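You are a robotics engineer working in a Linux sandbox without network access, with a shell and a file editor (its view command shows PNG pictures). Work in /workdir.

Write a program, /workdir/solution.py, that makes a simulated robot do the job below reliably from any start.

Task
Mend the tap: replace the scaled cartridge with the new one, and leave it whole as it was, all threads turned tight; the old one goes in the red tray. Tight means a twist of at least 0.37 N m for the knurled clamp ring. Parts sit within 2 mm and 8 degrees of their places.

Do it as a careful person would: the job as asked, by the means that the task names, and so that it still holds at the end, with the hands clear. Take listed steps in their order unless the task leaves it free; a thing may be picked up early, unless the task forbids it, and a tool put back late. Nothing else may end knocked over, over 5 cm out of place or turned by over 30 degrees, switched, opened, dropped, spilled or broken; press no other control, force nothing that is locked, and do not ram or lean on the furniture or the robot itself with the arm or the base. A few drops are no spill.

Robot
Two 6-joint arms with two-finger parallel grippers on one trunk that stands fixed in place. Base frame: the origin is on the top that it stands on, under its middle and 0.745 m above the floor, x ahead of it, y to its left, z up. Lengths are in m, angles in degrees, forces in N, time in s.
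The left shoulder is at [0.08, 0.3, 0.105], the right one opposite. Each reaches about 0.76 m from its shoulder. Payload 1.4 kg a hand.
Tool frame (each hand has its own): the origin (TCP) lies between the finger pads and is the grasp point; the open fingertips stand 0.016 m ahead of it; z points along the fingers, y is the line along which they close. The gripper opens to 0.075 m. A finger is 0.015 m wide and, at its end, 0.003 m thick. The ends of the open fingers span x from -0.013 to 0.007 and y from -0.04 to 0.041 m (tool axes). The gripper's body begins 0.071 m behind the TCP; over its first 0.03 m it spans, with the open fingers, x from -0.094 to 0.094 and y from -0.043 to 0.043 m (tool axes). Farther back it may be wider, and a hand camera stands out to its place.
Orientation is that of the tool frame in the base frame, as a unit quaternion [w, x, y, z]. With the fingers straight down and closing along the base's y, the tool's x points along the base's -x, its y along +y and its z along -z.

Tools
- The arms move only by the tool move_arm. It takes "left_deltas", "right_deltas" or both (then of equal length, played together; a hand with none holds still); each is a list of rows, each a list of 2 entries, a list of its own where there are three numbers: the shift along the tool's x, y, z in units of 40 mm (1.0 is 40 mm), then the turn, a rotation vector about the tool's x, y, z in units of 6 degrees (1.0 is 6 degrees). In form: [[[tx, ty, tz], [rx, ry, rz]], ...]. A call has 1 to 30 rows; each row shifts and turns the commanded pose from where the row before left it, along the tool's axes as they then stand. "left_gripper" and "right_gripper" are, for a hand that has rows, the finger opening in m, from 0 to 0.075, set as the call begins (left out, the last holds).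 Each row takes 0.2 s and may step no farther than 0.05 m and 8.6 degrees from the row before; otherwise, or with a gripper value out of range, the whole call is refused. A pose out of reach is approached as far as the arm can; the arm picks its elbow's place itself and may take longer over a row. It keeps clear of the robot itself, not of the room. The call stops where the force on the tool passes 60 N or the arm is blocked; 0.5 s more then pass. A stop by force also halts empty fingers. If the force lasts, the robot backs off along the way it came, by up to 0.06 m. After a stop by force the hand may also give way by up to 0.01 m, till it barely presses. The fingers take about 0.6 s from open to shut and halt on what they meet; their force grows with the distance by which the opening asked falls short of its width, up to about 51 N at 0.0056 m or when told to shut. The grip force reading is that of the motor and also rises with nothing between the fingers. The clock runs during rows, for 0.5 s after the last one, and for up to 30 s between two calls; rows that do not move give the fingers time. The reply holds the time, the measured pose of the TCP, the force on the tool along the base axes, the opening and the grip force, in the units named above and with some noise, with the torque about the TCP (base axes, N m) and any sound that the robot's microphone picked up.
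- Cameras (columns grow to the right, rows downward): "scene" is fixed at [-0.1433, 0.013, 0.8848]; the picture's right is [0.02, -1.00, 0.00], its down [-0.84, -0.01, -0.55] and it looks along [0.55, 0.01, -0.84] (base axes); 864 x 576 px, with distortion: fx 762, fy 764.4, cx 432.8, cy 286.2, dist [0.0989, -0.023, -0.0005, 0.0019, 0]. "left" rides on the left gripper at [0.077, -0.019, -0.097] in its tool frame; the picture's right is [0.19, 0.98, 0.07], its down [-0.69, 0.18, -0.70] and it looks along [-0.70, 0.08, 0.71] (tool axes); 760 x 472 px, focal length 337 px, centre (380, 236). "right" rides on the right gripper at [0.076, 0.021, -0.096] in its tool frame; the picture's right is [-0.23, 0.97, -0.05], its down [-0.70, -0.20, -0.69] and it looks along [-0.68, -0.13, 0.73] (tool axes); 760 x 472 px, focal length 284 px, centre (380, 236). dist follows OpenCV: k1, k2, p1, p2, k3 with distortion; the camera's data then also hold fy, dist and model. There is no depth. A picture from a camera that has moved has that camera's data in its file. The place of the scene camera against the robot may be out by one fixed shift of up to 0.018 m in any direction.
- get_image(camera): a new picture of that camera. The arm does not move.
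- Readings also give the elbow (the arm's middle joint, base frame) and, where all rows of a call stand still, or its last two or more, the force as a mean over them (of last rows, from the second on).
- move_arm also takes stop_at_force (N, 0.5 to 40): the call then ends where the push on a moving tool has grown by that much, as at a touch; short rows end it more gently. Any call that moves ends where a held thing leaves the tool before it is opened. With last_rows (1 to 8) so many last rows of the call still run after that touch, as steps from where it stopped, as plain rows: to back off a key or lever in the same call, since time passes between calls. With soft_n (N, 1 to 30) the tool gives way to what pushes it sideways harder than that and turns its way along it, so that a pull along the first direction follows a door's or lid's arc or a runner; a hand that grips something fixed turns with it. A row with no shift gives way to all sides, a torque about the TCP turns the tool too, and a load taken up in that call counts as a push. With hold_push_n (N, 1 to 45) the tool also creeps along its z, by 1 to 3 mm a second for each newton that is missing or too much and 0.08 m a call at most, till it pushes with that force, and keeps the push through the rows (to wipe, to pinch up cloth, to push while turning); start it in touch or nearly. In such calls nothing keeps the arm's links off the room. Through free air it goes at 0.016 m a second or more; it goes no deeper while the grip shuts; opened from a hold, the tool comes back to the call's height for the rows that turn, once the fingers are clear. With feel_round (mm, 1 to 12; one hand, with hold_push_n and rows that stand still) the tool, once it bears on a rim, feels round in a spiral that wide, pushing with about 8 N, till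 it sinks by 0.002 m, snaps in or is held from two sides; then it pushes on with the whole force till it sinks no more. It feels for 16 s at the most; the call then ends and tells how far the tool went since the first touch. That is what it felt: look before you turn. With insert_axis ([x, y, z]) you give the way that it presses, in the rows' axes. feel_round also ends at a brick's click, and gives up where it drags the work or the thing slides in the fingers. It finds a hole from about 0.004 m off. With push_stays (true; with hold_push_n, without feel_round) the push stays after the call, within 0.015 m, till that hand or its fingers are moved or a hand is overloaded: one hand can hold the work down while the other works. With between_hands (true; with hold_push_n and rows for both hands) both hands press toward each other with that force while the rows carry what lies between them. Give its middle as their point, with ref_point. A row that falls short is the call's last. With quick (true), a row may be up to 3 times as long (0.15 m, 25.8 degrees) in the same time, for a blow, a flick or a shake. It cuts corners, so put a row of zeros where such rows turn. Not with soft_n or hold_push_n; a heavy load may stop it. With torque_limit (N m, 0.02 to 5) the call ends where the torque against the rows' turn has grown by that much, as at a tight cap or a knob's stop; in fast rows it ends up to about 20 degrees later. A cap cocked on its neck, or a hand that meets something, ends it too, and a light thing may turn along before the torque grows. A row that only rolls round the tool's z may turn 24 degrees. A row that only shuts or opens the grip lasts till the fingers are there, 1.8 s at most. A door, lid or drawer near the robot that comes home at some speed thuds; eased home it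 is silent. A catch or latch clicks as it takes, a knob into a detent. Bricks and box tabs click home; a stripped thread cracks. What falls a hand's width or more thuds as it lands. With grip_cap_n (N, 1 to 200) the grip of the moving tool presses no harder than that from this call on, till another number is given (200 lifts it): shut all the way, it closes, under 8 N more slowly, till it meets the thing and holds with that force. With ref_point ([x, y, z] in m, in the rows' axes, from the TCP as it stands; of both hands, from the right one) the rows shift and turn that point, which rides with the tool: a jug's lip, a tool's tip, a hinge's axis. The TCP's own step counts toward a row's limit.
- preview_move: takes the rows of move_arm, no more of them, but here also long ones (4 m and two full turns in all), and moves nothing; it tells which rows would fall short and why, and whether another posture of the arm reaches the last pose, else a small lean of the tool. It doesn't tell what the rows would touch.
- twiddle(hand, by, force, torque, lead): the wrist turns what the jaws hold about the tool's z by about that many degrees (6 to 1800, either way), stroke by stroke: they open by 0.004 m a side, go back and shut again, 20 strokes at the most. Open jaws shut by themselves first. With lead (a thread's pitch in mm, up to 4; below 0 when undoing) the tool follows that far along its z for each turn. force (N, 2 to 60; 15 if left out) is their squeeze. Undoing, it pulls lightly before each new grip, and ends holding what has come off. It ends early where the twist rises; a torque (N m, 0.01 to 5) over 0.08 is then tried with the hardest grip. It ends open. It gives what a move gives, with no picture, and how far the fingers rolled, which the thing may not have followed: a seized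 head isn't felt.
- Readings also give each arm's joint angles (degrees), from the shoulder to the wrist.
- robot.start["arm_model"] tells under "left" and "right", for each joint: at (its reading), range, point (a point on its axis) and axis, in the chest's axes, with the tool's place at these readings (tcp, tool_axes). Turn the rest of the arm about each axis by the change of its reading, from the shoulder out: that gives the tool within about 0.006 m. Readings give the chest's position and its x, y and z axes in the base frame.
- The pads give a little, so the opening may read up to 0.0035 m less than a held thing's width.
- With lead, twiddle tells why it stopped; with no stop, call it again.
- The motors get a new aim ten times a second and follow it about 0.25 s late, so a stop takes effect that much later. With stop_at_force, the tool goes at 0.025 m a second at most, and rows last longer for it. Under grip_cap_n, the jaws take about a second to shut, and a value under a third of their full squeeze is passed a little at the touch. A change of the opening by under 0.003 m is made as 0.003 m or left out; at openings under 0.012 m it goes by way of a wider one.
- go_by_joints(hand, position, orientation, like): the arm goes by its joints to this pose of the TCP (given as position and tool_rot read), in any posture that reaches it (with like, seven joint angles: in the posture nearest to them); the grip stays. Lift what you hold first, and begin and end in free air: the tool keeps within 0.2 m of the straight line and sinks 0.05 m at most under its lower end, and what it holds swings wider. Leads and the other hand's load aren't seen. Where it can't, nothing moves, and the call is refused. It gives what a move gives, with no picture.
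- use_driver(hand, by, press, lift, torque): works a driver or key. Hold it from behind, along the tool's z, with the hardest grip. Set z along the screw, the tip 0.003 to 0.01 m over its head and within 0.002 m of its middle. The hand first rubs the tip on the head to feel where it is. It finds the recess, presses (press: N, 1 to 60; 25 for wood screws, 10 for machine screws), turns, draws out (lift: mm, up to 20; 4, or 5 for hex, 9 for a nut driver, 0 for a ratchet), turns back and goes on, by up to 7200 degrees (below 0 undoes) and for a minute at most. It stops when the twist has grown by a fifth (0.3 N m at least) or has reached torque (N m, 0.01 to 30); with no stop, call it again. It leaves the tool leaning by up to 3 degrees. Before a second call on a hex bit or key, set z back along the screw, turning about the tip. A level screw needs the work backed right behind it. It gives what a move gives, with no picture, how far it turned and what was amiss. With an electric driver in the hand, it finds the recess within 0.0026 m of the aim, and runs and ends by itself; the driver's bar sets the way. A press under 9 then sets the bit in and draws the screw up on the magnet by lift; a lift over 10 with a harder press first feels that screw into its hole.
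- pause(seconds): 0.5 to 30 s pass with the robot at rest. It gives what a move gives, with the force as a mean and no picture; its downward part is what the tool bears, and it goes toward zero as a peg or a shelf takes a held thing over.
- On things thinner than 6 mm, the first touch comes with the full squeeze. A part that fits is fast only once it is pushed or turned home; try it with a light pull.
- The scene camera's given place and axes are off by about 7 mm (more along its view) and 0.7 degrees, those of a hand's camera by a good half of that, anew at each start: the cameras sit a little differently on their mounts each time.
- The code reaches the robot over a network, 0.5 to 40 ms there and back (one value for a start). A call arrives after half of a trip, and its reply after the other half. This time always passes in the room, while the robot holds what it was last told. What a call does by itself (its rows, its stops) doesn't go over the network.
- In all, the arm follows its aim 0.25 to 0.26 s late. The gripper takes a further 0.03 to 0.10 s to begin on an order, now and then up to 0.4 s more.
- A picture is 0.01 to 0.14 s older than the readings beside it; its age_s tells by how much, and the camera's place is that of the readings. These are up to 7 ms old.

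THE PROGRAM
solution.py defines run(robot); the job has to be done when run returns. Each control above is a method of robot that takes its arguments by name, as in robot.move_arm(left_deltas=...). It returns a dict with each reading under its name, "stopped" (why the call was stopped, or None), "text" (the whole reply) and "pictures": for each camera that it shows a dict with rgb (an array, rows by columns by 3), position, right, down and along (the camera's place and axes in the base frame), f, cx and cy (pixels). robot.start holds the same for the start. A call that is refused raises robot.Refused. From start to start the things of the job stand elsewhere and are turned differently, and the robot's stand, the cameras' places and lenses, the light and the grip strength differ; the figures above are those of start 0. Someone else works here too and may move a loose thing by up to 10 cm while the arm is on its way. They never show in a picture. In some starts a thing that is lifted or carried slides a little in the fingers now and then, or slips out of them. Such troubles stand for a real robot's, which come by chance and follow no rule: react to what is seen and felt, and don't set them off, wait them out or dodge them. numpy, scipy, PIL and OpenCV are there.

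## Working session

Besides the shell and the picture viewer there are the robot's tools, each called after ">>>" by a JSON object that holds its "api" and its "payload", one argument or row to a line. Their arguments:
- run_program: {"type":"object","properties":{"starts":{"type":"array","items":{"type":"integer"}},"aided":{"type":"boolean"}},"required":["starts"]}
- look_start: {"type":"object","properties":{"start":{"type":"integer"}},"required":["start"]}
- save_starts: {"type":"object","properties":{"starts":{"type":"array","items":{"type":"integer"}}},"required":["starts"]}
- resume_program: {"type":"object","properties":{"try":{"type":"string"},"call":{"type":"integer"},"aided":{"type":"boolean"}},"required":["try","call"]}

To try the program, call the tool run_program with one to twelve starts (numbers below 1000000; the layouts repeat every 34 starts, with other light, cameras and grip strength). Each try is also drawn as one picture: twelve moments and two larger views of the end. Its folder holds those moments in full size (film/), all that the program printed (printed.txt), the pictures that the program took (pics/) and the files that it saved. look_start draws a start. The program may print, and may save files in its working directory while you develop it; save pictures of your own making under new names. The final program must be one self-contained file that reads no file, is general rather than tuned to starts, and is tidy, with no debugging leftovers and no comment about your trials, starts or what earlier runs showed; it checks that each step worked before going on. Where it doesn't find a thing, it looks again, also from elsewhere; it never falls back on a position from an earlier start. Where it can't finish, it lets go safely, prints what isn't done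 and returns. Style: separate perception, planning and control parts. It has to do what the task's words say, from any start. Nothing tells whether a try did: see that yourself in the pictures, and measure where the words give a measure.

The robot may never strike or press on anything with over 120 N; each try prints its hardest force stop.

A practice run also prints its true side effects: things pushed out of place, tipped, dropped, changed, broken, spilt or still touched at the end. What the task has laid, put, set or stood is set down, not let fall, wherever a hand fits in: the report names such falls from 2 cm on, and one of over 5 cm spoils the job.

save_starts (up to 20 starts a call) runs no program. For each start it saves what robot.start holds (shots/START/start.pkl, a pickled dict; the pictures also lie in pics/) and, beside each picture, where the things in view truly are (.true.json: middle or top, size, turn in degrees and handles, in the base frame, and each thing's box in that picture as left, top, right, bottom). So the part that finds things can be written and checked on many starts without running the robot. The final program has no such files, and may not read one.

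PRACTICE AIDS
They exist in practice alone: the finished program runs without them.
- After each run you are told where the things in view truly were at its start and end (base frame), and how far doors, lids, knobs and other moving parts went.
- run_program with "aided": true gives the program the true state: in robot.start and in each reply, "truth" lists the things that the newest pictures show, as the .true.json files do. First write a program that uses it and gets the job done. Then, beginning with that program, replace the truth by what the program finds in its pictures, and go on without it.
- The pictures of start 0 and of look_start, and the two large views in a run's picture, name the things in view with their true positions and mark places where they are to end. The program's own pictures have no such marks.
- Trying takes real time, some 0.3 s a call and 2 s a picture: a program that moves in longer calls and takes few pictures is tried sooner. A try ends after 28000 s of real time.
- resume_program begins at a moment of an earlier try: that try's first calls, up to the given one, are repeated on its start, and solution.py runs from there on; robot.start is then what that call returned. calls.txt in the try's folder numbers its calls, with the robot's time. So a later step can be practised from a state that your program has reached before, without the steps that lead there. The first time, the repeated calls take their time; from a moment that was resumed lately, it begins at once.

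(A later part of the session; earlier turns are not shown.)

```bash
cd /workdir && ls && wc -l src/*.py && cat mk.sh
```

```text
mk.sh
old
pics
runs
shots
solution.py
src
start0
tools
view
  124 src/a_geom.py
  153 src/b_shapes.py
  256 src/c_fit.py
  105 src/d_models.py
   98 src/e_arm.py
  197 src/f_belief.py
  157 src/g_eyes.py
  221 src/h_plan.py
  136 src/i_control.py
  419 src/j_job.py
 1866 total
#!/bin/bash
# mk.sh [run dir whose state to resume]
cat src/[a-e]_*.py tools/x2.py ex0.py ex.py > solution.py
[ -n "$1" ] && cat $1/state.txt >> solution.py && tail -1 $1/calls.txt
exit 0
```

```bash
cd /workdir && cat src/a_geom.py src/b_shapes.py src/d_models.py
```

```text
"""Mends a basin mixer: takes it apart, swaps the cartridge and puts it together again.

The left hand does the work. The right hand holds the tap down, or watches from the side. Everything is
found by fitting models to the edges in the pictures, and one Kalman filter keeps what is known about the
things, the cameras and the errors of the arms.
"""
import itertools

import cv2
import numpy as np
from scipy import ndimage
from scipy.spatial.transform import Rotation

MM = 0.001
DEG = np.pi / 180
UP = np.array([0.0, 0.0, 1.0])


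class Trouble(Exception):
    """A step did not work."""


# ======================================================================================
# Geometry: a pose is a 4 x 4 matrix, in metres and radians
# ======================================================================================

def rotation(vector):
    return cv2.Rodrigues(np.asarray(vector, float))[0]


def rotation_vector(T):
    return Rotation.from_matrix(T[..., :3, :3]).as_rotvec()


def pose(position=(0, 0, 0), matrix=None):
    result = np.eye(4)
    result[:3, 3] = position
    if matrix is not None:
        result[:3, :3] = matrix
    return result


def shift(x=0.0, y=0.0, z=0.0):
    return pose((x, y, z))


def turn(x=0.0, y=0.0, z=0.0):
    return pose(matrix=rotation((x, y, z)))


def nudge(six):
    """The pose made of a shift (first three numbers) and a rotation vector (last three)."""
    return pose(six[:3], rotation(six[3:6]))


def as_six(T):
    return np.concatenate([T[..., :3, 3], rotation_vector(T)], -1)


def inverse(T):
    return np.linalg.inv(T)


def apply(T, points):
    return np.asarray(points, float) @ T[:3, :3].T + T[:3, 3]


def length(v):
    return np.linalg.norm(v, axis=-1)


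def unit(v):
    return v / (np.linalg.norm(v, axis=-1, keepdims=True) + 1e-12)


def skew(v):
    return np.array([[0, -v[2], v[1]], [v[2], 0, -v[0]], [-v[1], v[0], 0]])


def adjoint(T):
    """Turns a small nudge in the frame T into the same nudge in the frame in which T is given."""
    R = T[:3, :3]
    return np.block([[R, skew(T[:3, 3]) @ R], [np.zeros((3, 3)), R]])


def doubt(shifts, turns, frame=None):
    """The covariance of a nudge, from standard deviations in mm and degrees along the axes of a frame."""
    root = np.diag(np.r_[np.ones(3) * shifts * MM, np.ones(3) * turns * DEG])
    root = root if frame is None else adjoint(frame) @ root
    return root @ root.T


def wrap(angle, period=2 * np.pi):
    return (angle + period / 2) % period - period / 2


def heading(T):
    """How far an upright frame is turned about z."""
    return np.arctan2(T[1, 0] - T[0, 1], T[0, 0] + T[1, 1])


def bearing(v):
    return np.arctan2(v[..., 1], v[..., 0])


def tilt(T):
    return np.arccos(np.clip(T[2, 2], -1, 1))


def swing(start, end):
    """The smallest turn that takes one direction into another."""
    axis = np.cross(start, end)
    return turn(*unit(axis) * np.arctan2(length(axis), np.dot(start, end)))


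def blend(A, B, share):
    """The pose that share of the way from A to B."""
    step = rotation_vector(inverse(A) @ B)
    return pose(A[:3, 3] + share * (B[:3, 3] - A[:3, 3]), A[:3, :3] @ rotation(share * step))


def leaning(direction, lean):
    """The tool's orientation with the fingers leaning from straight down toward a direction."""
    return turn(z=direction) @ turn(y=np.pi - lean)


# ======================================================================================
# Shapes: solids that tell their edges as seen from an eye, and what lies inside them
# ======================================================================================

class Solid:
    """Edges come as rows of: point (3), tangent (3), outward normal (3), faces turned to the eye (1)."""

    def __init__(self, frame, colour, weight):
        self.frame = np.eye(4) if frame is None else frame
        self.colour = colour
        self.weight = weight

    @staticmethod
    def crease(points, tangents, first, second, eye, sharp):
        facing = (((eye - points) * first).sum(1) > 0) * 1 + (((eye - points) * second).sum(1) > 0)
        if not sharp:
            facing = facing % 2
        return np.c_[points, tangents, unit(first + second), facing]

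    def distance(self, points):
        """How far points are from the cylinder or box around the solid; below zero inside it."""
        beyond = self.beyond(points)
        return length(np.maximum(beyond, 0)) + np.minimum(beyond.max(-1), 0)


class Lathe(Solid):
    """A body of revolution about z. The profile (radius, height in mm) runs counter-clockwise."""
    CELL = 0.25 * MM

    def __init__(self, profile, frame=None, colour=None, weight=1.0, counts=None):
        super().__init__(frame, colour, weight)
        self.profile = np.array(profile, float) * MM
        self.sides = np.roll(self.profile, -1, 0) - self.profile
        self.normals = unit(self.sides[:, ::-1] * [1, -1])
        self.counts = counts or (np.ceil(self.profile[:, 0] / (0.3 * MM)).astype(int),
                                 np.round(np.abs(self.sides[:, 1]) / (1.6 * MM)).astype(int))
        self.low, self.high = self.profile[:, 1].min(), self.profile[:, 1].max()
        self.centre = np.array([0, 0, (self.low + self.high) / 2])
        self.radius = np.hypot(self.profile[:, 0].max(), (self.high - self.low) / 2)
        self.section = None

    def edges(self, eye):
        rows = []
        distance = length(eye[:2])
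        for i, (r, z) in enumerate(self.profile):
            before, after = self.normals[i - 1], self.normals[i]
            if self.counts[0][i]:
                angle = (np.arange(self.counts[0][i]) + 0.5) * 2 * np.pi / self.counts[0][i]
                out = np.c_[np.cos(angle), np.sin(angle), 0 * angle]
                rows.append(self.crease(out * r + UP * z, np.cross(UP, out), out * before[0] + UP * before[1],
                                        out * after[0] + UP * after[1], eye, before @ after < 0.75))
            count = self.counts[1][i]
            if count and after[0] > 0.05:
                cosine = (r - after[1] * (eye[2] - z) / after[0]) / max(distance, 1e-6)
                along = self.profile[i] + np.outer((np.arange(count) + 0.5) / count, self.sides[i])
                for side in (-1, 1):
                    angle = bearing(eye) + side * np.arccos(np.clip(cosine, -1, 1))
                    out = np.array([np.cos(angle), np.sin(angle), 0])
                    rest = np.r_[unit(out * self.sides[i, 0] + UP * self.sides[i, 1]),
                                 out * after[0] + UP * after[1], abs(cosine) < 1]
                    rows.append(np.c_[along[:, :1] * out + along[:, 1:] * UP, np.tile(rest, (count, 1))])
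        return np.vstack(rows)

    def contains(self, points):
        if self.section is None:
            corners = (self.profile - [0, self.low]) / self.CELL + [0, 2]
            corners[self.profile[:, 0] == 0, 0] = -4
            size = corners.max(0).astype(int) + 4
            image = np.zeros((size[1], size[0]), np.uint8)
            cv2.fillPoly(image, [np.round(corners * 16).astype(np.int32)], 1, shift=4)
            self.section = cv2.erode(image, np.ones((3, 3), np.uint8)) > 0
        rows, columns = self.section.shape
        column = np.minimum(np.hypot(points[..., 0], points[..., 1]) / self.CELL + 0.5, columns - 1)
        row = np.clip((points[..., 2] - self.low) / self.CELL + 2.5, 0, rows - 1)
        return self.section[row.astype(int), column.astype(int)]

    def beyond(self, points):
        z = points[..., 2]
        return np.stack([length(points[..., :2]) - self.profile[:, 0].max(),
                         np.maximum(self.low - z, z - self.high)], -1)

    def hull(self):
        """Points on the solid's outside."""
        return np.array([(r * np.cos(a), r * np.sin(a), z) for r, z in self.profile
                         if r > 0.65 * self.profile[:, 0].max() for a in np.arange(8) * np.pi / 4])

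    def smooth_at(self, *corners):
        """Leaves out the circles of these corners of the profile, or of all."""
        self.counts[0][list(corners) or slice(None)] = 0
        return self


class Loft(Solid):
    """A body of rectangular sections along z, each (z, x from, x to, y from, y to) in mm."""

    def __init__(self, sections, frame=None, colour=None, weight=1.0, counts=None, spacing=2.0):
        super().__init__(frame, colour, weight)
        self.sections = np.array(sections, float) * MM
        corners = np.array([[(x0, y0, z), (x1, y0, z), (x1, y1, z), (x0, y1, z)]
                            for z, x0, x1, y0, y1 in self.sections])
        across = np.roll(corners, -1, 1) - corners
        rise = corners[1:] - corners[:-1]
        walls = unit(np.cross(across[:-1], rise))
        self.lines = [(corners[k, i], rise[k, i], walls[k, i - 1], walls[k, i])
                      for k in range(len(rise)) for i in range(4)]
        self.lines += [(corners[k, i], across[k, i], walls[k, i], cap)
                       for k, cap in ((0, -UP), (-1, UP)) for i in range(4)]
        self.counts = counts or [max(2, int(np.linalg.norm(line[1]) / (spacing * MM))) for line in self.lines]
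        self.centre, self.low, self.high = corners.mean((0, 1)), corners.min((0, 1)), corners.max((0, 1))
        self.radius = np.linalg.norm(corners - self.centre, axis=2).max()
        share = np.concatenate([(np.arange(n) + 0.7) / (n + 0.4) for n in self.counts])[:, None]
        start, step, self.first, self.second = np.repeat(np.array(self.lines), self.counts, 0).transpose(1, 0, 2)
        self.points, self.tangents = start + share * step, unit(step)

    def edges(self, eye):
        return self.crease(self.points, self.tangents, self.first, self.second, eye, True)

    def contains(self, points):
        z, margin = points[..., 2], 0.15 * MM
        x0, x1, y0, y1 = (np.interp(z, self.sections[:, 0], self.sections[:, k]) for k in range(1, 5))
        return ((z > self.sections[0, 0] + margin) & (z < self.sections[-1, 0] - margin)
                & (points[..., 0] > x0 + margin) & (points[..., 0] < x1 - margin)
                & (points[..., 1] > y0 + margin) & (points[..., 1] < y1 - margin))

    def beyond(self, points):
        return np.maximum(self.low - points, points - self.high)

    def hull(self):
        return np.array([start + share * step for start, step, _, _ in self.lines[:4] for share in (0, 0.5, 1)])


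class Ball(Solid):
    """A ball that only hides what lies behind it."""

    def __init__(self, centre, radius):
        super().__init__(None, None, 0)
        self.centre, self.radius = centre, radius

    def contains(self, points):
        return length(points - self.centre) < self.radius


def box(x, y, z, **options):
    return Loft([(z[0], *x, *y), (z[1], *x, *y)], **options)


def rod(start, end, radius, **options):
    """A cylinder between two points (mm), of which only the sides show."""
    start, step = np.array(start, float), np.array(end, float) - start
    profile = [(0, 0), (radius, 0), (radius, length(step)), (0, length(step))]
    return Lathe(profile, pose(start * MM) @ swing(UP, step), **options).smooth_at()


# ======================================================================================
# Models of the hand and of the things (mm); a thing's origin is the middle of its underside
# ======================================================================================

FINGER = [(-40, -53.0, 7.1, 2.45, 18.7), (-13.1, -28.7, 7.1, 0.85, 7.5),
          (0.5, -16.6, 7.1, 0.05, 5.05), (13.95, -3.8, 6.95, -0.05, 2.8)]
FINGER_ROOT = [(-75, -60, 14, 2, 36), (-40, -54, 8, 2, 20)]
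FINGERTIP = shift(1.6 * MM, 0, 14 * MM)
OPEN = 75 * MM


def hand_solids(opening, weight=0.0):
    """The fingers and the gripper's body in the tool frame."""
    half = opening / MM / 2
    counts = [14] * 4 + [10] * 4 + [8] * 4 + [0] * 4 + [3] * 4
    margin = 0.0 if weight else 0.7
    solids = [box((-45, 30), (-70, 70), (-110, -66), weight=0)]
    for side in (-1, 1):
        def sections(table):
            return [(z + margin, x0 - margin, x1 + margin, *sorted((side * (half + y0), side * (half + y1 + margin))))
                    for z, x0, x1, y0, y1 in table]
        solids += [Loft(sections(FINGER), colour="dark", weight=weight, counts=counts),
                   Loft(sections(FINGER_ROOT), weight=0)]
    return solids


class Model:
    """What a thing looks like.

    Its colour shows within size (mm) of its axis, at about the height level. It looks the same after a turn by
    period (degrees; 0 if it is round), and much the same after a turn by scan_step. bulk is what it fills, and
    roughness tells how far off its solids may be.
    """

    def __init__(self, name, solids, colour, size, level, period, scan_step=9, bulk=None, roughness=1.0):
        self.name, self.solids, self.colour, self.bulk = name, solids, colour, bulk or solids
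        self.size, self.level, self.roughness = size * MM, level * MM, roughness
        self.period, self.scan_step = period * DEG, scan_step * DEG


class Tray(Model):
    FLOOR = 4 * MM

    def __init__(self, name, colour, x, y, height):
        outside = Loft([(0, 3 - x, x - 3, 3 - y, y - 3), (height, -x, x, -y, y)], colour=colour, spacing=3.5)
        walls = [box(*spans, (0, height)) for side in (-1, 1)
                 for spans in ((sorted((side * x, side * (x - 5))), (-y, y)),
                               ((-x, x), sorted((side * y, side * (y - 5)))))]
        super().__init__(name, [outside], colour, (x + y) / 2, height / 2, 90 if x == y else 180, 9, walls, 7.0)
        self.half = np.array([x, y]) * MM


class Part(Model):
    """A part of the tap.

    In the tap it sits at the height seat. It comes free when it has risen by travel, and is above everything
    when it has risen by lift. It is gripped with the fingertips at the height tips, where it is so wide, and with
    the hand turned by one of directions (degrees).
    """

    def __init__(self, *looks, seat, travel, lift, tips, width, directions=range(0, 360, 10)):
        super().__init__(*looks)
        self.seat, self.travel, self.lift, self.tips, self.width = np.array([seat, travel, lift, tips, width]) * MM
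        self.directions = np.array(directions) * DEG
        self.hull = np.vstack([apply(solid.frame, solid.hull()) for solid in self.solids])

    def grip(self, direction, lean):
        """The tool's pose in the part's frame."""
        return turn(z=direction) @ shift(5 * MM, 0, self.tips) @ leaning(0, lean) @ inverse(FINGERTIP)


def cartridge(name, colour):
    solids = [Lathe([(0, 0), (17.6, 0), (17.6, 36.1), (12, 36.1), (12, 47.3), (0, 47.9)], colour=colour),
              box((-4.55, 4.55), (-4.55, 4.55), (47.9, 67.6), spacing=1.0),
              box((-3.3, 3.3), (-21.1, -17.2), (22.5, 34), colour=colour, spacing=1.0)]
    return Part(name, solids, colour, 20, 25, 360, 120, seat=86, travel=34.1, lift=34.1, tips=52.5, width=8.3,
                directions=(0, 90, 180, 270))


PLATE_TOP = 20.4 * MM
THREAD_LENGTH, THREAD_LEAD = 3.2 * MM, 1.5 * MM / (2 * np.pi)

TAP = Model("tap", [box((-65, 65), (-55, 55), (-0.5, 20.4), colour="blue", spacing=2.5),
                    Lathe([(0, 20.4), (30.8, 20.4), (30.8, 22), (28.1, 25), (28.1, 104), (0, 104)]),
                    Lathe([(18.35, 104), (21.1, 104), (21.1, 120.1), (18.35, 120.1)]).smooth_at(0),
                    rod((0, -20, 57.6), (0, -106, 79.1), 10.2),
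                    rod((0, -106, 79.1), (0, -118.5, 77.6), 10.2),
                    rod((0, -106, 79), (0, -106.1, 56), 9, weight=0)], "blue", 60, 15, 360)
GREY_TRAY = Tray("grey tray", "blue", 100, 120, 12)
RED_TRAY = Tray("red tray", "red", 65, 65, 28)
OLD_CARTRIDGE = cartridge("old cartridge", None)
NEW_CARTRIDGE = cartridge("new cartridge", "blue")
RING = Part("clamp ring", [Lathe([(21.3, 0), (24.9, 0), (24.9, 16.4), (12.6, 16.4), (12.6, 11.2), (21.3, 11.2)])
                           .smooth_at(0, 5)],
            "brass", 25, 12, 0, seat=111, travel=11.5, lift=43, tips=3.8, width=49)
DOME = Part("dome", [Lathe([(26, 0), (28.05, 0), (28.05, 23.3), (25.2, 28.3), (19, 31.5), (13.2, 33), (13.2, 31),
                            (26, 24)]).smooth_at(0, 6, 7)],
            None, 28, 20, 0, seat=104, travel=23.4, lift=50, tips=6.5, width=55.4)
LEVER = Part("lever", [Lathe([(0, 0), (19.07, 0), (19.07, 23.4), (0, 23.4)]),
                       Loft([(17, -8.9, 8.9, 17, 21.9), (85.8, -8.9, 8.9, 27.7, 32.5)], turn(x=90 * DEG)),
                       Lathe([(0, 23.4), (8.8, 23.4), (8.8, 32.7), (5.3, 34.7), (0, 34.7)], colour="red")],
             "red", 9, 30, 360, seat=140.5, travel=13.4, lift=13.4, tips=4, width=37,
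             directions=(70, 80, 90, 100, 110))
```

```bash
cd /workdir && cat src/c_fit.py src/e_arm.py
```

```text
# ======================================================================================
# Perception, part 1: pictures, and fitting solids to their edges
# ======================================================================================

class Picture:
    """One picture with its lens and the camera's pose as the robot gives it."""

    def __init__(self, data):
        self.rgb = np.asarray(data["rgb"]).astype(np.float32)
        self.height, self.width = self.rgb.shape[:2]
        self.focal = np.array([data["f"], data.get("fy", data["f"])], float)
        self.centre = np.array([data["cx"], data["cy"]], float) - 0.5
        axes = Rotation.from_matrix(np.array([data["right"], data["down"], data["along"]], float).T)
        self.given = pose(data["position"], axes.as_matrix())
        if data.get("dist") is not None and np.any(data["dist"]):
            lens = np.array([[self.focal[0], 0, self.centre[0]], [0, self.focal[1], self.centre[1]], [0, 0, 1]])
            maps = cv2.initUndistortRectifyMap(lens, np.array(data["dist"], float), None, lens,
                                               (self.width, self.height), cv2.CV_32FC1)
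            self.rgb = cv2.remap(self.rgb, *maps, cv2.INTER_LINEAR, borderMode=cv2.BORDER_REPLICATE)
        self.smooth = cv2.GaussianBlur(self.rgb, (0, 0), 0.6)
        self.fields = {}

    def project(self, points):
        return points[..., :2] / np.maximum(points[..., 2:], 1e-3) * self.focal + self.centre

    def rays(self, pixels):
        flat = (np.asarray(pixels, float) - self.centre) / self.focal
        return unit(np.concatenate([flat, np.ones_like(flat[..., :1])], -1))

    def shows(self, pixels, margin=2):
        return ((pixels >= margin) & (pixels < [self.width - 1 - margin, self.height - 1 - margin])).all(-1)

    def sample(self, pixels, image=None):
        grid = np.asarray(pixels, np.float32)
        flat = grid.reshape(-1, grid.shape[-2] if grid.ndim > 2 else 1, 2)
        image = self.smooth if image is None else image
        values = cv2.remap(image, flat, None, cv2.INTER_LINEAR, borderMode=cv2.BORDER_REPLICATE)
        return values.reshape(grid.shape[:-1] + image.shape[2:])

    def field(self, colour, blur):
        """Blurred edge directions: of a colour's rise, or without a colour of any edge, as a doubled angle."""
        if (colour, blur) not in self.fields:
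            image = tint(self.smooth, colour).astype(np.float32) if colour else self.smooth
            dx, dy = (cv2.Sobel(image, cv2.CV_32F, *order, scale=0.125) for order in ((1, 0), (0, 1)))
            if colour:
                field = np.dstack([dx, dy]) / np.sqrt(dx ** 2 + dy ** 2 + 0.06 ** 2)[..., None]
            else:
                xx, yy, xy = (dx * dx).sum(2), (dy * dy).sum(2), (dx * dy).sum(2)
                field = np.dstack([xx - yy, 2 * xy]) / (xx + yy + (3 + 0.05 * image.mean(2)) ** 2)[..., None]
            self.fields[colour, blur] = cv2.GaussianBlur(field.astype(np.float32), (0, 0), blur)
        return self.fields[colour, blur]


def tint(rgb, colour):
    """How strongly pixels lean to a colour; only differences between neighbours matter."""
    red, green, blue = np.moveaxis(np.log(np.maximum(rgb, 0) + 12.0), -1, 0)
    if colour == "blue":
        return blue - red
    if colour == "red":
        return red - green
    if colour == "brass":
        return (red + green) / 2 - blue
    return -(red + green + blue) / 3


def hidden(points, solids):
    """Which points (camera frame) lie behind any of the solids, given as (solid, pose in the camera frame)."""
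    result = np.zeros(len(points), bool)
    distance = np.linalg.norm(points, axis=1)
    rays = points / distance[:, None]
    for solid, T in solids:
        T = T @ solid.frame
        centre = apply(T, solid.centre)
        middle = rays @ centre
        half = np.sqrt(np.maximum(solid.radius ** 2 - (centre @ centre - middle ** 2), 0))
        near, far = np.maximum(middle - half, 0.005), np.minimum(middle + half, distance - 0.6 * MM)
        chosen = np.flatnonzero((far > near) & ~result)
        if len(chosen):
            steps = np.linspace(0, 1, int(np.clip(solid.radius / (0.9 * MM), 16, 56))) ** 1.4
            depth = far[chosen, None] - steps * (far - near)[chosen, None]
            result[chosen] = solid.contains(apply(inverse(T), rays[chosen, None] * depth[..., None])).any(1)
    return result


def edge_rows(solids):
    """The edges of all solids that have a weight, in the camera frame."""
    rows = []
    for solid, T in solids:
        if solid.weight > 0:
            T = T @ solid.frame
            own = solid.edges(inverse(T)[:3, 3])
            R = T[:3, :3].T
            rows.append(np.c_[own[:, :3] @ R + T[:3, 3], own[:, 3:6] @ R, own[:, 6:9] @ R, own[:, 9]])
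    return rows


class Outline:
    """The visible edge points of posed solids in one picture, with the picture's edges near each."""
    CANDIDATES = 3

    def __init__(self, picture, solids, screens=()):
        self.picture = picture
        rows = edge_rows(solids)
        drawn = [solid for solid, _ in solids if solid.weight > 0]
        owner = np.repeat(np.arange(len(drawn)), [len(r) for r in rows])
        rows = np.vstack(rows)
        pixels = picture.project(rows[:, :3])
        along = picture.project(rows[:, :3] + 0.1 * MM * rows[:, 3:6]) - pixels
        keep = np.flatnonzero((rows[:, 9] > 0) & (rows[:, 2] > 0.02) & picture.shows(pixels, 3))
        keep = keep[~hidden(rows[keep, :3], [*solids, *screens])]
        self.index, self.drawn, self.owner = keep, drawn, owner[keep]
        self.points, self.pixels, self.along = rows[keep, :3], pixels[keep], unit(along[keep])
        normal = self.along[:, ::-1] * [1, -1]
        outward = picture.project(self.points + 0.1 * MM * rows[keep, 6:9]) - self.pixels
        self.normal = normal * np.where((outward * normal).sum(1) < 0, -1, 1)[:, None]
        self.rim = rows[keep, 9] == 1
        self.weight = np.array([solid.weight for solid in drawn])[self.owner]

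    def strength(self, reach):
        """Edge strength (0 to 1) and raw contrast along each point's normal, in steps of half a pixel."""
        offsets = np.arange(-2 * int(reach) - 5, 2 * int(reach) + 6) * 0.5
        line = self.pixels[:, None] + offsets[:, None] * self.normal[:, None]
        strips = [self.picture.sample(line + k * self.along[:, None]) for k in (-1.3, 0, 1.3)]
        profile = sum(strips) / 3
        contrast = np.linalg.norm(profile[:, 5:-3] - profile[:, 3:-5], axis=2)
        sideways = np.linalg.norm(strips[2] - strips[0], axis=2)[:, 4:-4] / 2.6
        level = profile.mean(2)[:, 4:-4]
        strength = contrast ** 2 / (contrast ** 2 + (3.0 + 0.05 * level) ** 2 + 6 * sideways ** 2)
        for k, solid in enumerate(self.drawn):
            rows = np.flatnonzero((self.owner == k) & self.rim)
            if solid.colour and len(rows):
                own = tint(profile[rows], solid.colour)
                strength[rows] *= np.clip(0.15 + (own[:, :-8] - own[:, 8:]) / 0.25, 0.05, 1.6)
        return offsets[4:-4], strength * self.picture.shows(line[:, 4:-4], 1), contrast

    def search(self, reach):
        offsets, strength, contrast = self.strength(reach)
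        left, middle, right = contrast[:, :-2], contrast[:, 1:-1], contrast[:, 2:]
        nearby = ndimage.maximum_filter1d(contrast, 11, axis=1)[:, 1:-1]
        score = np.where((middle >= left) & (middle > right), strength[:, 1:-1] * middle / (nearby + 1e-6), 0)
        fine = offsets[1:-1] + 0.25 * np.clip((left - right) / np.minimum(left - 2 * middle + right, -1e-6), -1, 1)
        best = np.argsort(-score * np.exp(-0.5 * (fine / (reach + 1)) ** 2), axis=1)[:, :self.CANDIDATES]
        self.found, self.score = np.take_along_axis(fine, best, 1), np.take_along_axis(score, best, 1)

    def offsets(self, solids):
        """How far each point has moved along its normal when the solids are posed anew."""
        moved = np.vstack(edge_rows(solids))[self.index, :3]
        return ((self.picture.project(moved) - self.pixels) * self.normal).sum(1)

    def rough_score(self, pixels, chosen, blur):
        """How well each set of places (sets, chosen points, 2) lies on edges that run the right way."""
        nx, ny = self.normal[chosen].T
        weight = self.weight[chosen] * self.picture.shows(pixels)
        field = self.picture.sample(pixels, self.picture.field(None, blur))
        score = field[..., 0] * (nx ** 2 - ny ** 2) + field[..., 1] * 2 * nx * ny
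        colours = np.array([solid.colour or "" for solid in self.drawn])[self.owner[chosen]]
        for colour in set(colours) - {""}:
            rows = np.flatnonzero((colours == colour) & self.rim[chosen])
            if len(rows):
                field = self.picture.sample(pixels[:, rows], self.picture.field(colour, blur))
                score[:, rows] = 0.4 * score[:, rows] - 1.2 * (field[..., 0] * nx[rows] + field[..., 1] * ny[rows])
        return (score * weight).sum(1)


class Scene:
    """A picture, a function that poses solids in its camera's frame by some numbers, and what may hide them."""

    def __init__(self, picture, solids, screens=()):
        self.picture, self.solids, self.screens = picture, solids, screens

    def outline(self, numbers):
        return Outline(self.picture, self.solids(numbers), self.screens)


class Fit:
    """Finds the numbers of a scene at which its solids best meet the edges; prior is their covariance about zero."""
    SHARED = 5.0  # neighbouring edge points share their errors, so this many count as one

    def __init__(self, scene, prior, start, reaches=(4, 2)):
        self.scene, self.prior, self.numbers = scene, np.linalg.inv(prior), start
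        self.covariance, self.support, self.count, self.total = prior, 0.0, 0, 0.0
        for reach in reaches:
            self.refine(reach)

    @property
    def merit(self):
        return self.total * np.exp(-0.008 * self.numbers @ self.prior @ self.numbers)

    def refine(self, reach):
        outline = self.scene.outline(self.numbers)
        self.count = len(outline.index)
        if self.count < 8:
            self.support = self.total = 0.0
            return
        slopes = np.array([outline.offsets(self.scene.solids(self.numbers + step)) / 1e-5
                           for step in 1e-5 * np.eye(len(self.numbers))]).T
        outline.search(reach)
        change = np.zeros(len(self.numbers))
        for sigma in np.geomspace(0.6 * reach, max(0.2 * reach, 0.55), 8):
            misses = outline.found - (slopes @ change)[:, None]
            match = outline.score * np.exp(-0.5 * (misses / sigma) ** 2)
            share = match / (match.sum(1, keepdims=True) + 0.2)
            trust = outline.weight / (self.SHARED * (0.7 * sigma) ** 2)
            information = slopes.T @ (slopes * (trust * share.sum(1))[:, None]) + self.prior
            pull = slopes.T @ (trust * (share * misses).sum(1)) - self.prior @ (self.numbers + change)
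            change += np.linalg.solve(information, pull)
        self.numbers = self.numbers + change
        self.covariance = np.linalg.inv(information)
        self.total = float(np.minimum((outline.score * np.exp(-0.5 * (misses / 0.8) ** 2)).max(1), 1) @ outline.weight)
        self.support = self.total / outline.weight.sum()


def rough_guesses(scene, prior, keep):
    """A few different guesses for the numbers of a scene, best first, from a random search over the prior."""
    root, start = np.linalg.cholesky(prior), np.zeros(len(prior))
    outline = scene.outline(start)
    chosen = np.arange(len(outline.index))[::len(outline.index) // 220 + 1]
    if not len(chosen):
        return [start]
    moved = [np.vstack(edge_rows(scene.solids(0.02 * column)))[outline.index[chosen], :3] for column in root.T]
    slopes = (scene.picture.project(np.array(moved)) - outline.pixels[chosen]) / 0.02
    flat = slopes.reshape(len(root), -1)
    metric = 2 * flat @ flat.T / flat.shape[1]
    if np.trace(metric) < 1.5 ** 2:
        return [start]

    def scores(trials, blur):
        total = outline.rough_score(outline.pixels[chosen] + np.tensordot(trials, slopes, 1), chosen, blur)
        return total * np.exp(-0.012 * (trials ** 2).sum(1))

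    def distinct(trials, values, count, apart):
        picked = []
        while len(picked) < count and values.max() > -np.inf:
            picked.append(trials[np.argmax(values)])
            gaps = trials - picked[-1]
            values = np.where(((gaps @ metric) * gaps).sum(1) < apart ** 2, -np.inf, values)
        return np.array(picked)

    random, draws = np.random.default_rng(0), int(np.clip(6 * np.trace(metric), 400, 6000))
    trials = random.normal(size=(draws, len(root))) * random.uniform(0.4, 1.5, (draws, 1))
    best = distinct(trials, scores(trials, 3.0), 3 * keep, 5.0)
    for blur, size in ((3.0, 3.0), (3.0, 2.0), (1.5, 1.5), (1.5, 1.0), (1.5, 0.7)):
        local = np.linalg.cholesky(np.linalg.inv(metric / size ** 2 + 4 * np.eye(len(root))))
        trials = best[:, None] + random.normal(size=(60, len(root))) @ local.T * np.linspace(0, 1, 60)[:, None] ** 0.3
        values = scores(trials.reshape(-1, len(root)), blur).reshape(len(best), -1)
        best, values = trials[np.arange(len(best)), values.argmax(1)], values.max(1)
    return [root @ guess for guess in distinct(best, values, keep, 2.0)]


def best_fit(scene, prior, keep=3):
    """The best of the fits that begin at the rough guesses."""
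    fit = max((Fit(scene, prior, guess) for guess in rough_guesses(scene, prior, keep)), key=lambda f: f.merit)
    fit.refine(2)
    return fit


# ======================================================================================
# Kinematics of one arm; joint angles and poses may come in stacks
# ======================================================================================

class Chain:
    """The six joints of an arm, from the model that the robot gives."""

    def __init__(self, start, side):
        model = start["arm_model"][side]
        self.used = [k for k, (low, high) in enumerate(model["range"]) if high > low]
        chest = pose(start["chest position"], np.array(start["chest axes"], float).T)
        self.home = np.array(model["at"])[self.used] * DEG
        self.low, self.high = np.array(model["range"])[self.used].T * DEG
        self.points = apply(chest, np.array(model["point"])[self.used])
        self.axes = unit(np.array(model["axis"])[self.used] @ chest[:3, :3].T)
        self.tool = chest @ pose(model["tcp"], Rotation.from_matrix(np.array(model["tool_axes"]).T).as_matrix())
        self.foot = self.points[0] * [1, 1, 0]
        self.twists = np.zeros((6, 4, 4))
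        for twist, point, axis in zip(self.twists, self.points, self.axes):
            twist[:3] = np.c_[skew(axis), np.cross(point, axis)]

    def links(self, joints):
        """How the base and each link have moved from the posture in which the model is given."""
        angles = np.moveaxis(joints - self.home, -1, 0)[..., None, None]
        frames = [np.eye(4) + 0 * angles[0]]
        for twist, angle in zip(self.twists, angles):
            frames.append(frames[-1] @ (np.eye(4) + np.sin(angle) * twist + (1 - np.cos(angle)) * (twist @ twist)))
        return np.stack(frames, -3)

    def forward(self, joints):
        return self.links(joints)[..., -1, :, :] @ self.tool

    def slopes(self, joints):
        """The tool's pose, and how it shifts and turns along the base axes with each joint."""
        frames = self.links(joints)
        tool, turns = frames[..., -1, :, :] @ self.tool, frames[..., :6, :3, :3]
        axes = (turns @ self.axes[..., None])[..., 0]
        arms = tool[..., None, :3, 3] - (turns @ self.points[..., None])[..., 0] - frames[..., :6, :3, 3]
        return tool, np.concatenate([np.cross(axes, arms), axes], -1).swapaxes(-1, -2)

    def solve(self, targets, near=None, spare=0.0, strictness=0.15):
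        """The joint angles that come nearest to a stack of poses, and by how far each falls short."""
        targets = np.reshape(targets, (-1, 4, 4))
        joints = np.zeros((len(targets), 6)) + ([0, 0.1, 1.8, 0.8, np.pi / 2, 0] if near is None else near)
        if near is None:
            away = bearing(targets[:, :3, 3] - self.foot) - bearing(self.tool[:3, 3] - self.foot)
            joints[:, 0] = self.home[0] + away * self.axes[0, 2]
        weights = np.repeat([1, strictness], 3)
        for _ in range(40):
            tool, slopes = self.slopes(joints)
            error = np.c_[(targets - tool)[:, :3, 3], rotation_vector(targets @ inverse(tool))] * weights
            slopes = slopes * weights[:, None]
            pull = (error[:, None] @ slopes)[:, 0]
            free = ~np.where(pull > 0, joints >= self.high - spare, joints <= self.low + spare)
            slopes = slopes * free[:, None]
            step = np.linalg.solve(slopes.swapaxes(1, 2) @ slopes + 1e-6 * np.eye(6), (pull * free)[..., None])[..., 0]
            if np.abs(step).max() < 1e-5:
                break
            step /= np.maximum(1, np.abs(step).max(1, keepdims=True) / 0.3)
            joints = np.clip(joints + step, self.low + spare, self.high - spare)
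        return joints, length(error)

    def margin(self, joints):
        """How far the nearest joint is from its end."""
        return np.minimum(joints - self.low, self.high - joints).min(-1)


class Bulk:
    """Balls that cover an arm, from the base to the fingers."""

    def __init__(self, chain, camera):
        self.chain, self.camera = chain, camera / MM
        shoulder, elbow, wrist = chain.points[1:4]
        self.trunk = [(0, chain.foot + UP * z, 0.04) for z in (0.03, 0.07)]
        self.trunk += [(2, shoulder + share * (elbow - shoulder), 0.036) for share in (0, 0.17, 0.34, 0.51, 0.7)]
        self.limb = [(3, elbow + share * (wrist - elbow), 0.05 - 0.012 * share) for share in np.linspace(0, 1, 6)]
        self.limb += [(4, apply(chain.tool, np.array(point) * MM), 0.035) for point in ((-108, 0, -165), (-85, 0, -210))]
        self.first_of_hand = len(self.trunk) + len(self.limb)

    def hand(self, opening):
        """Rows of x, y, z and radius in the tool frame."""
        rows = [(-43, 0, -165, 35), (-43, 0, -120, 35), (*self.camera + (6, 0, -7), 21),
                (*self.camera * (0.45, 0.6, 1.15), 12)]
        for side, half in ((-1, -opening / MM / 2), (1, opening / MM / 2)):
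            rows += [(x, side * 27, -88, 19) for x in (-78, -46, -12)]
            rows += [(x, half + side * y, z, r) for x, y, z, r in (
                (0, 17, -62, 16), (-44, 17, -62, 16), (-1, 10, -36, 9), (-42, 10, -36, 9),
                (3, 4, -12, 4), (-24, 4, -12, 4), (2, 1.5, 11, 2))]
        return np.array(rows) * MM

    def balls(self, joints, opening, load=np.zeros((0, 3))):
        """Their middles for each posture, and their radii; load are more points in the tool frame."""
        hand = np.vstack([self.hand(opening), np.c_[load, np.zeros(len(load))]])
        links, points, radii = zip(*self.trunk, *self.limb, *((6, apply(self.chain.tool, b[:3]), b[3]) for b in hand))
        frames = self.chain.links(joints)[..., list(links), :3, :]
        return (frames @ np.c_[np.array(points), np.ones(len(points))][..., None])[..., 0], np.array(radii)
```

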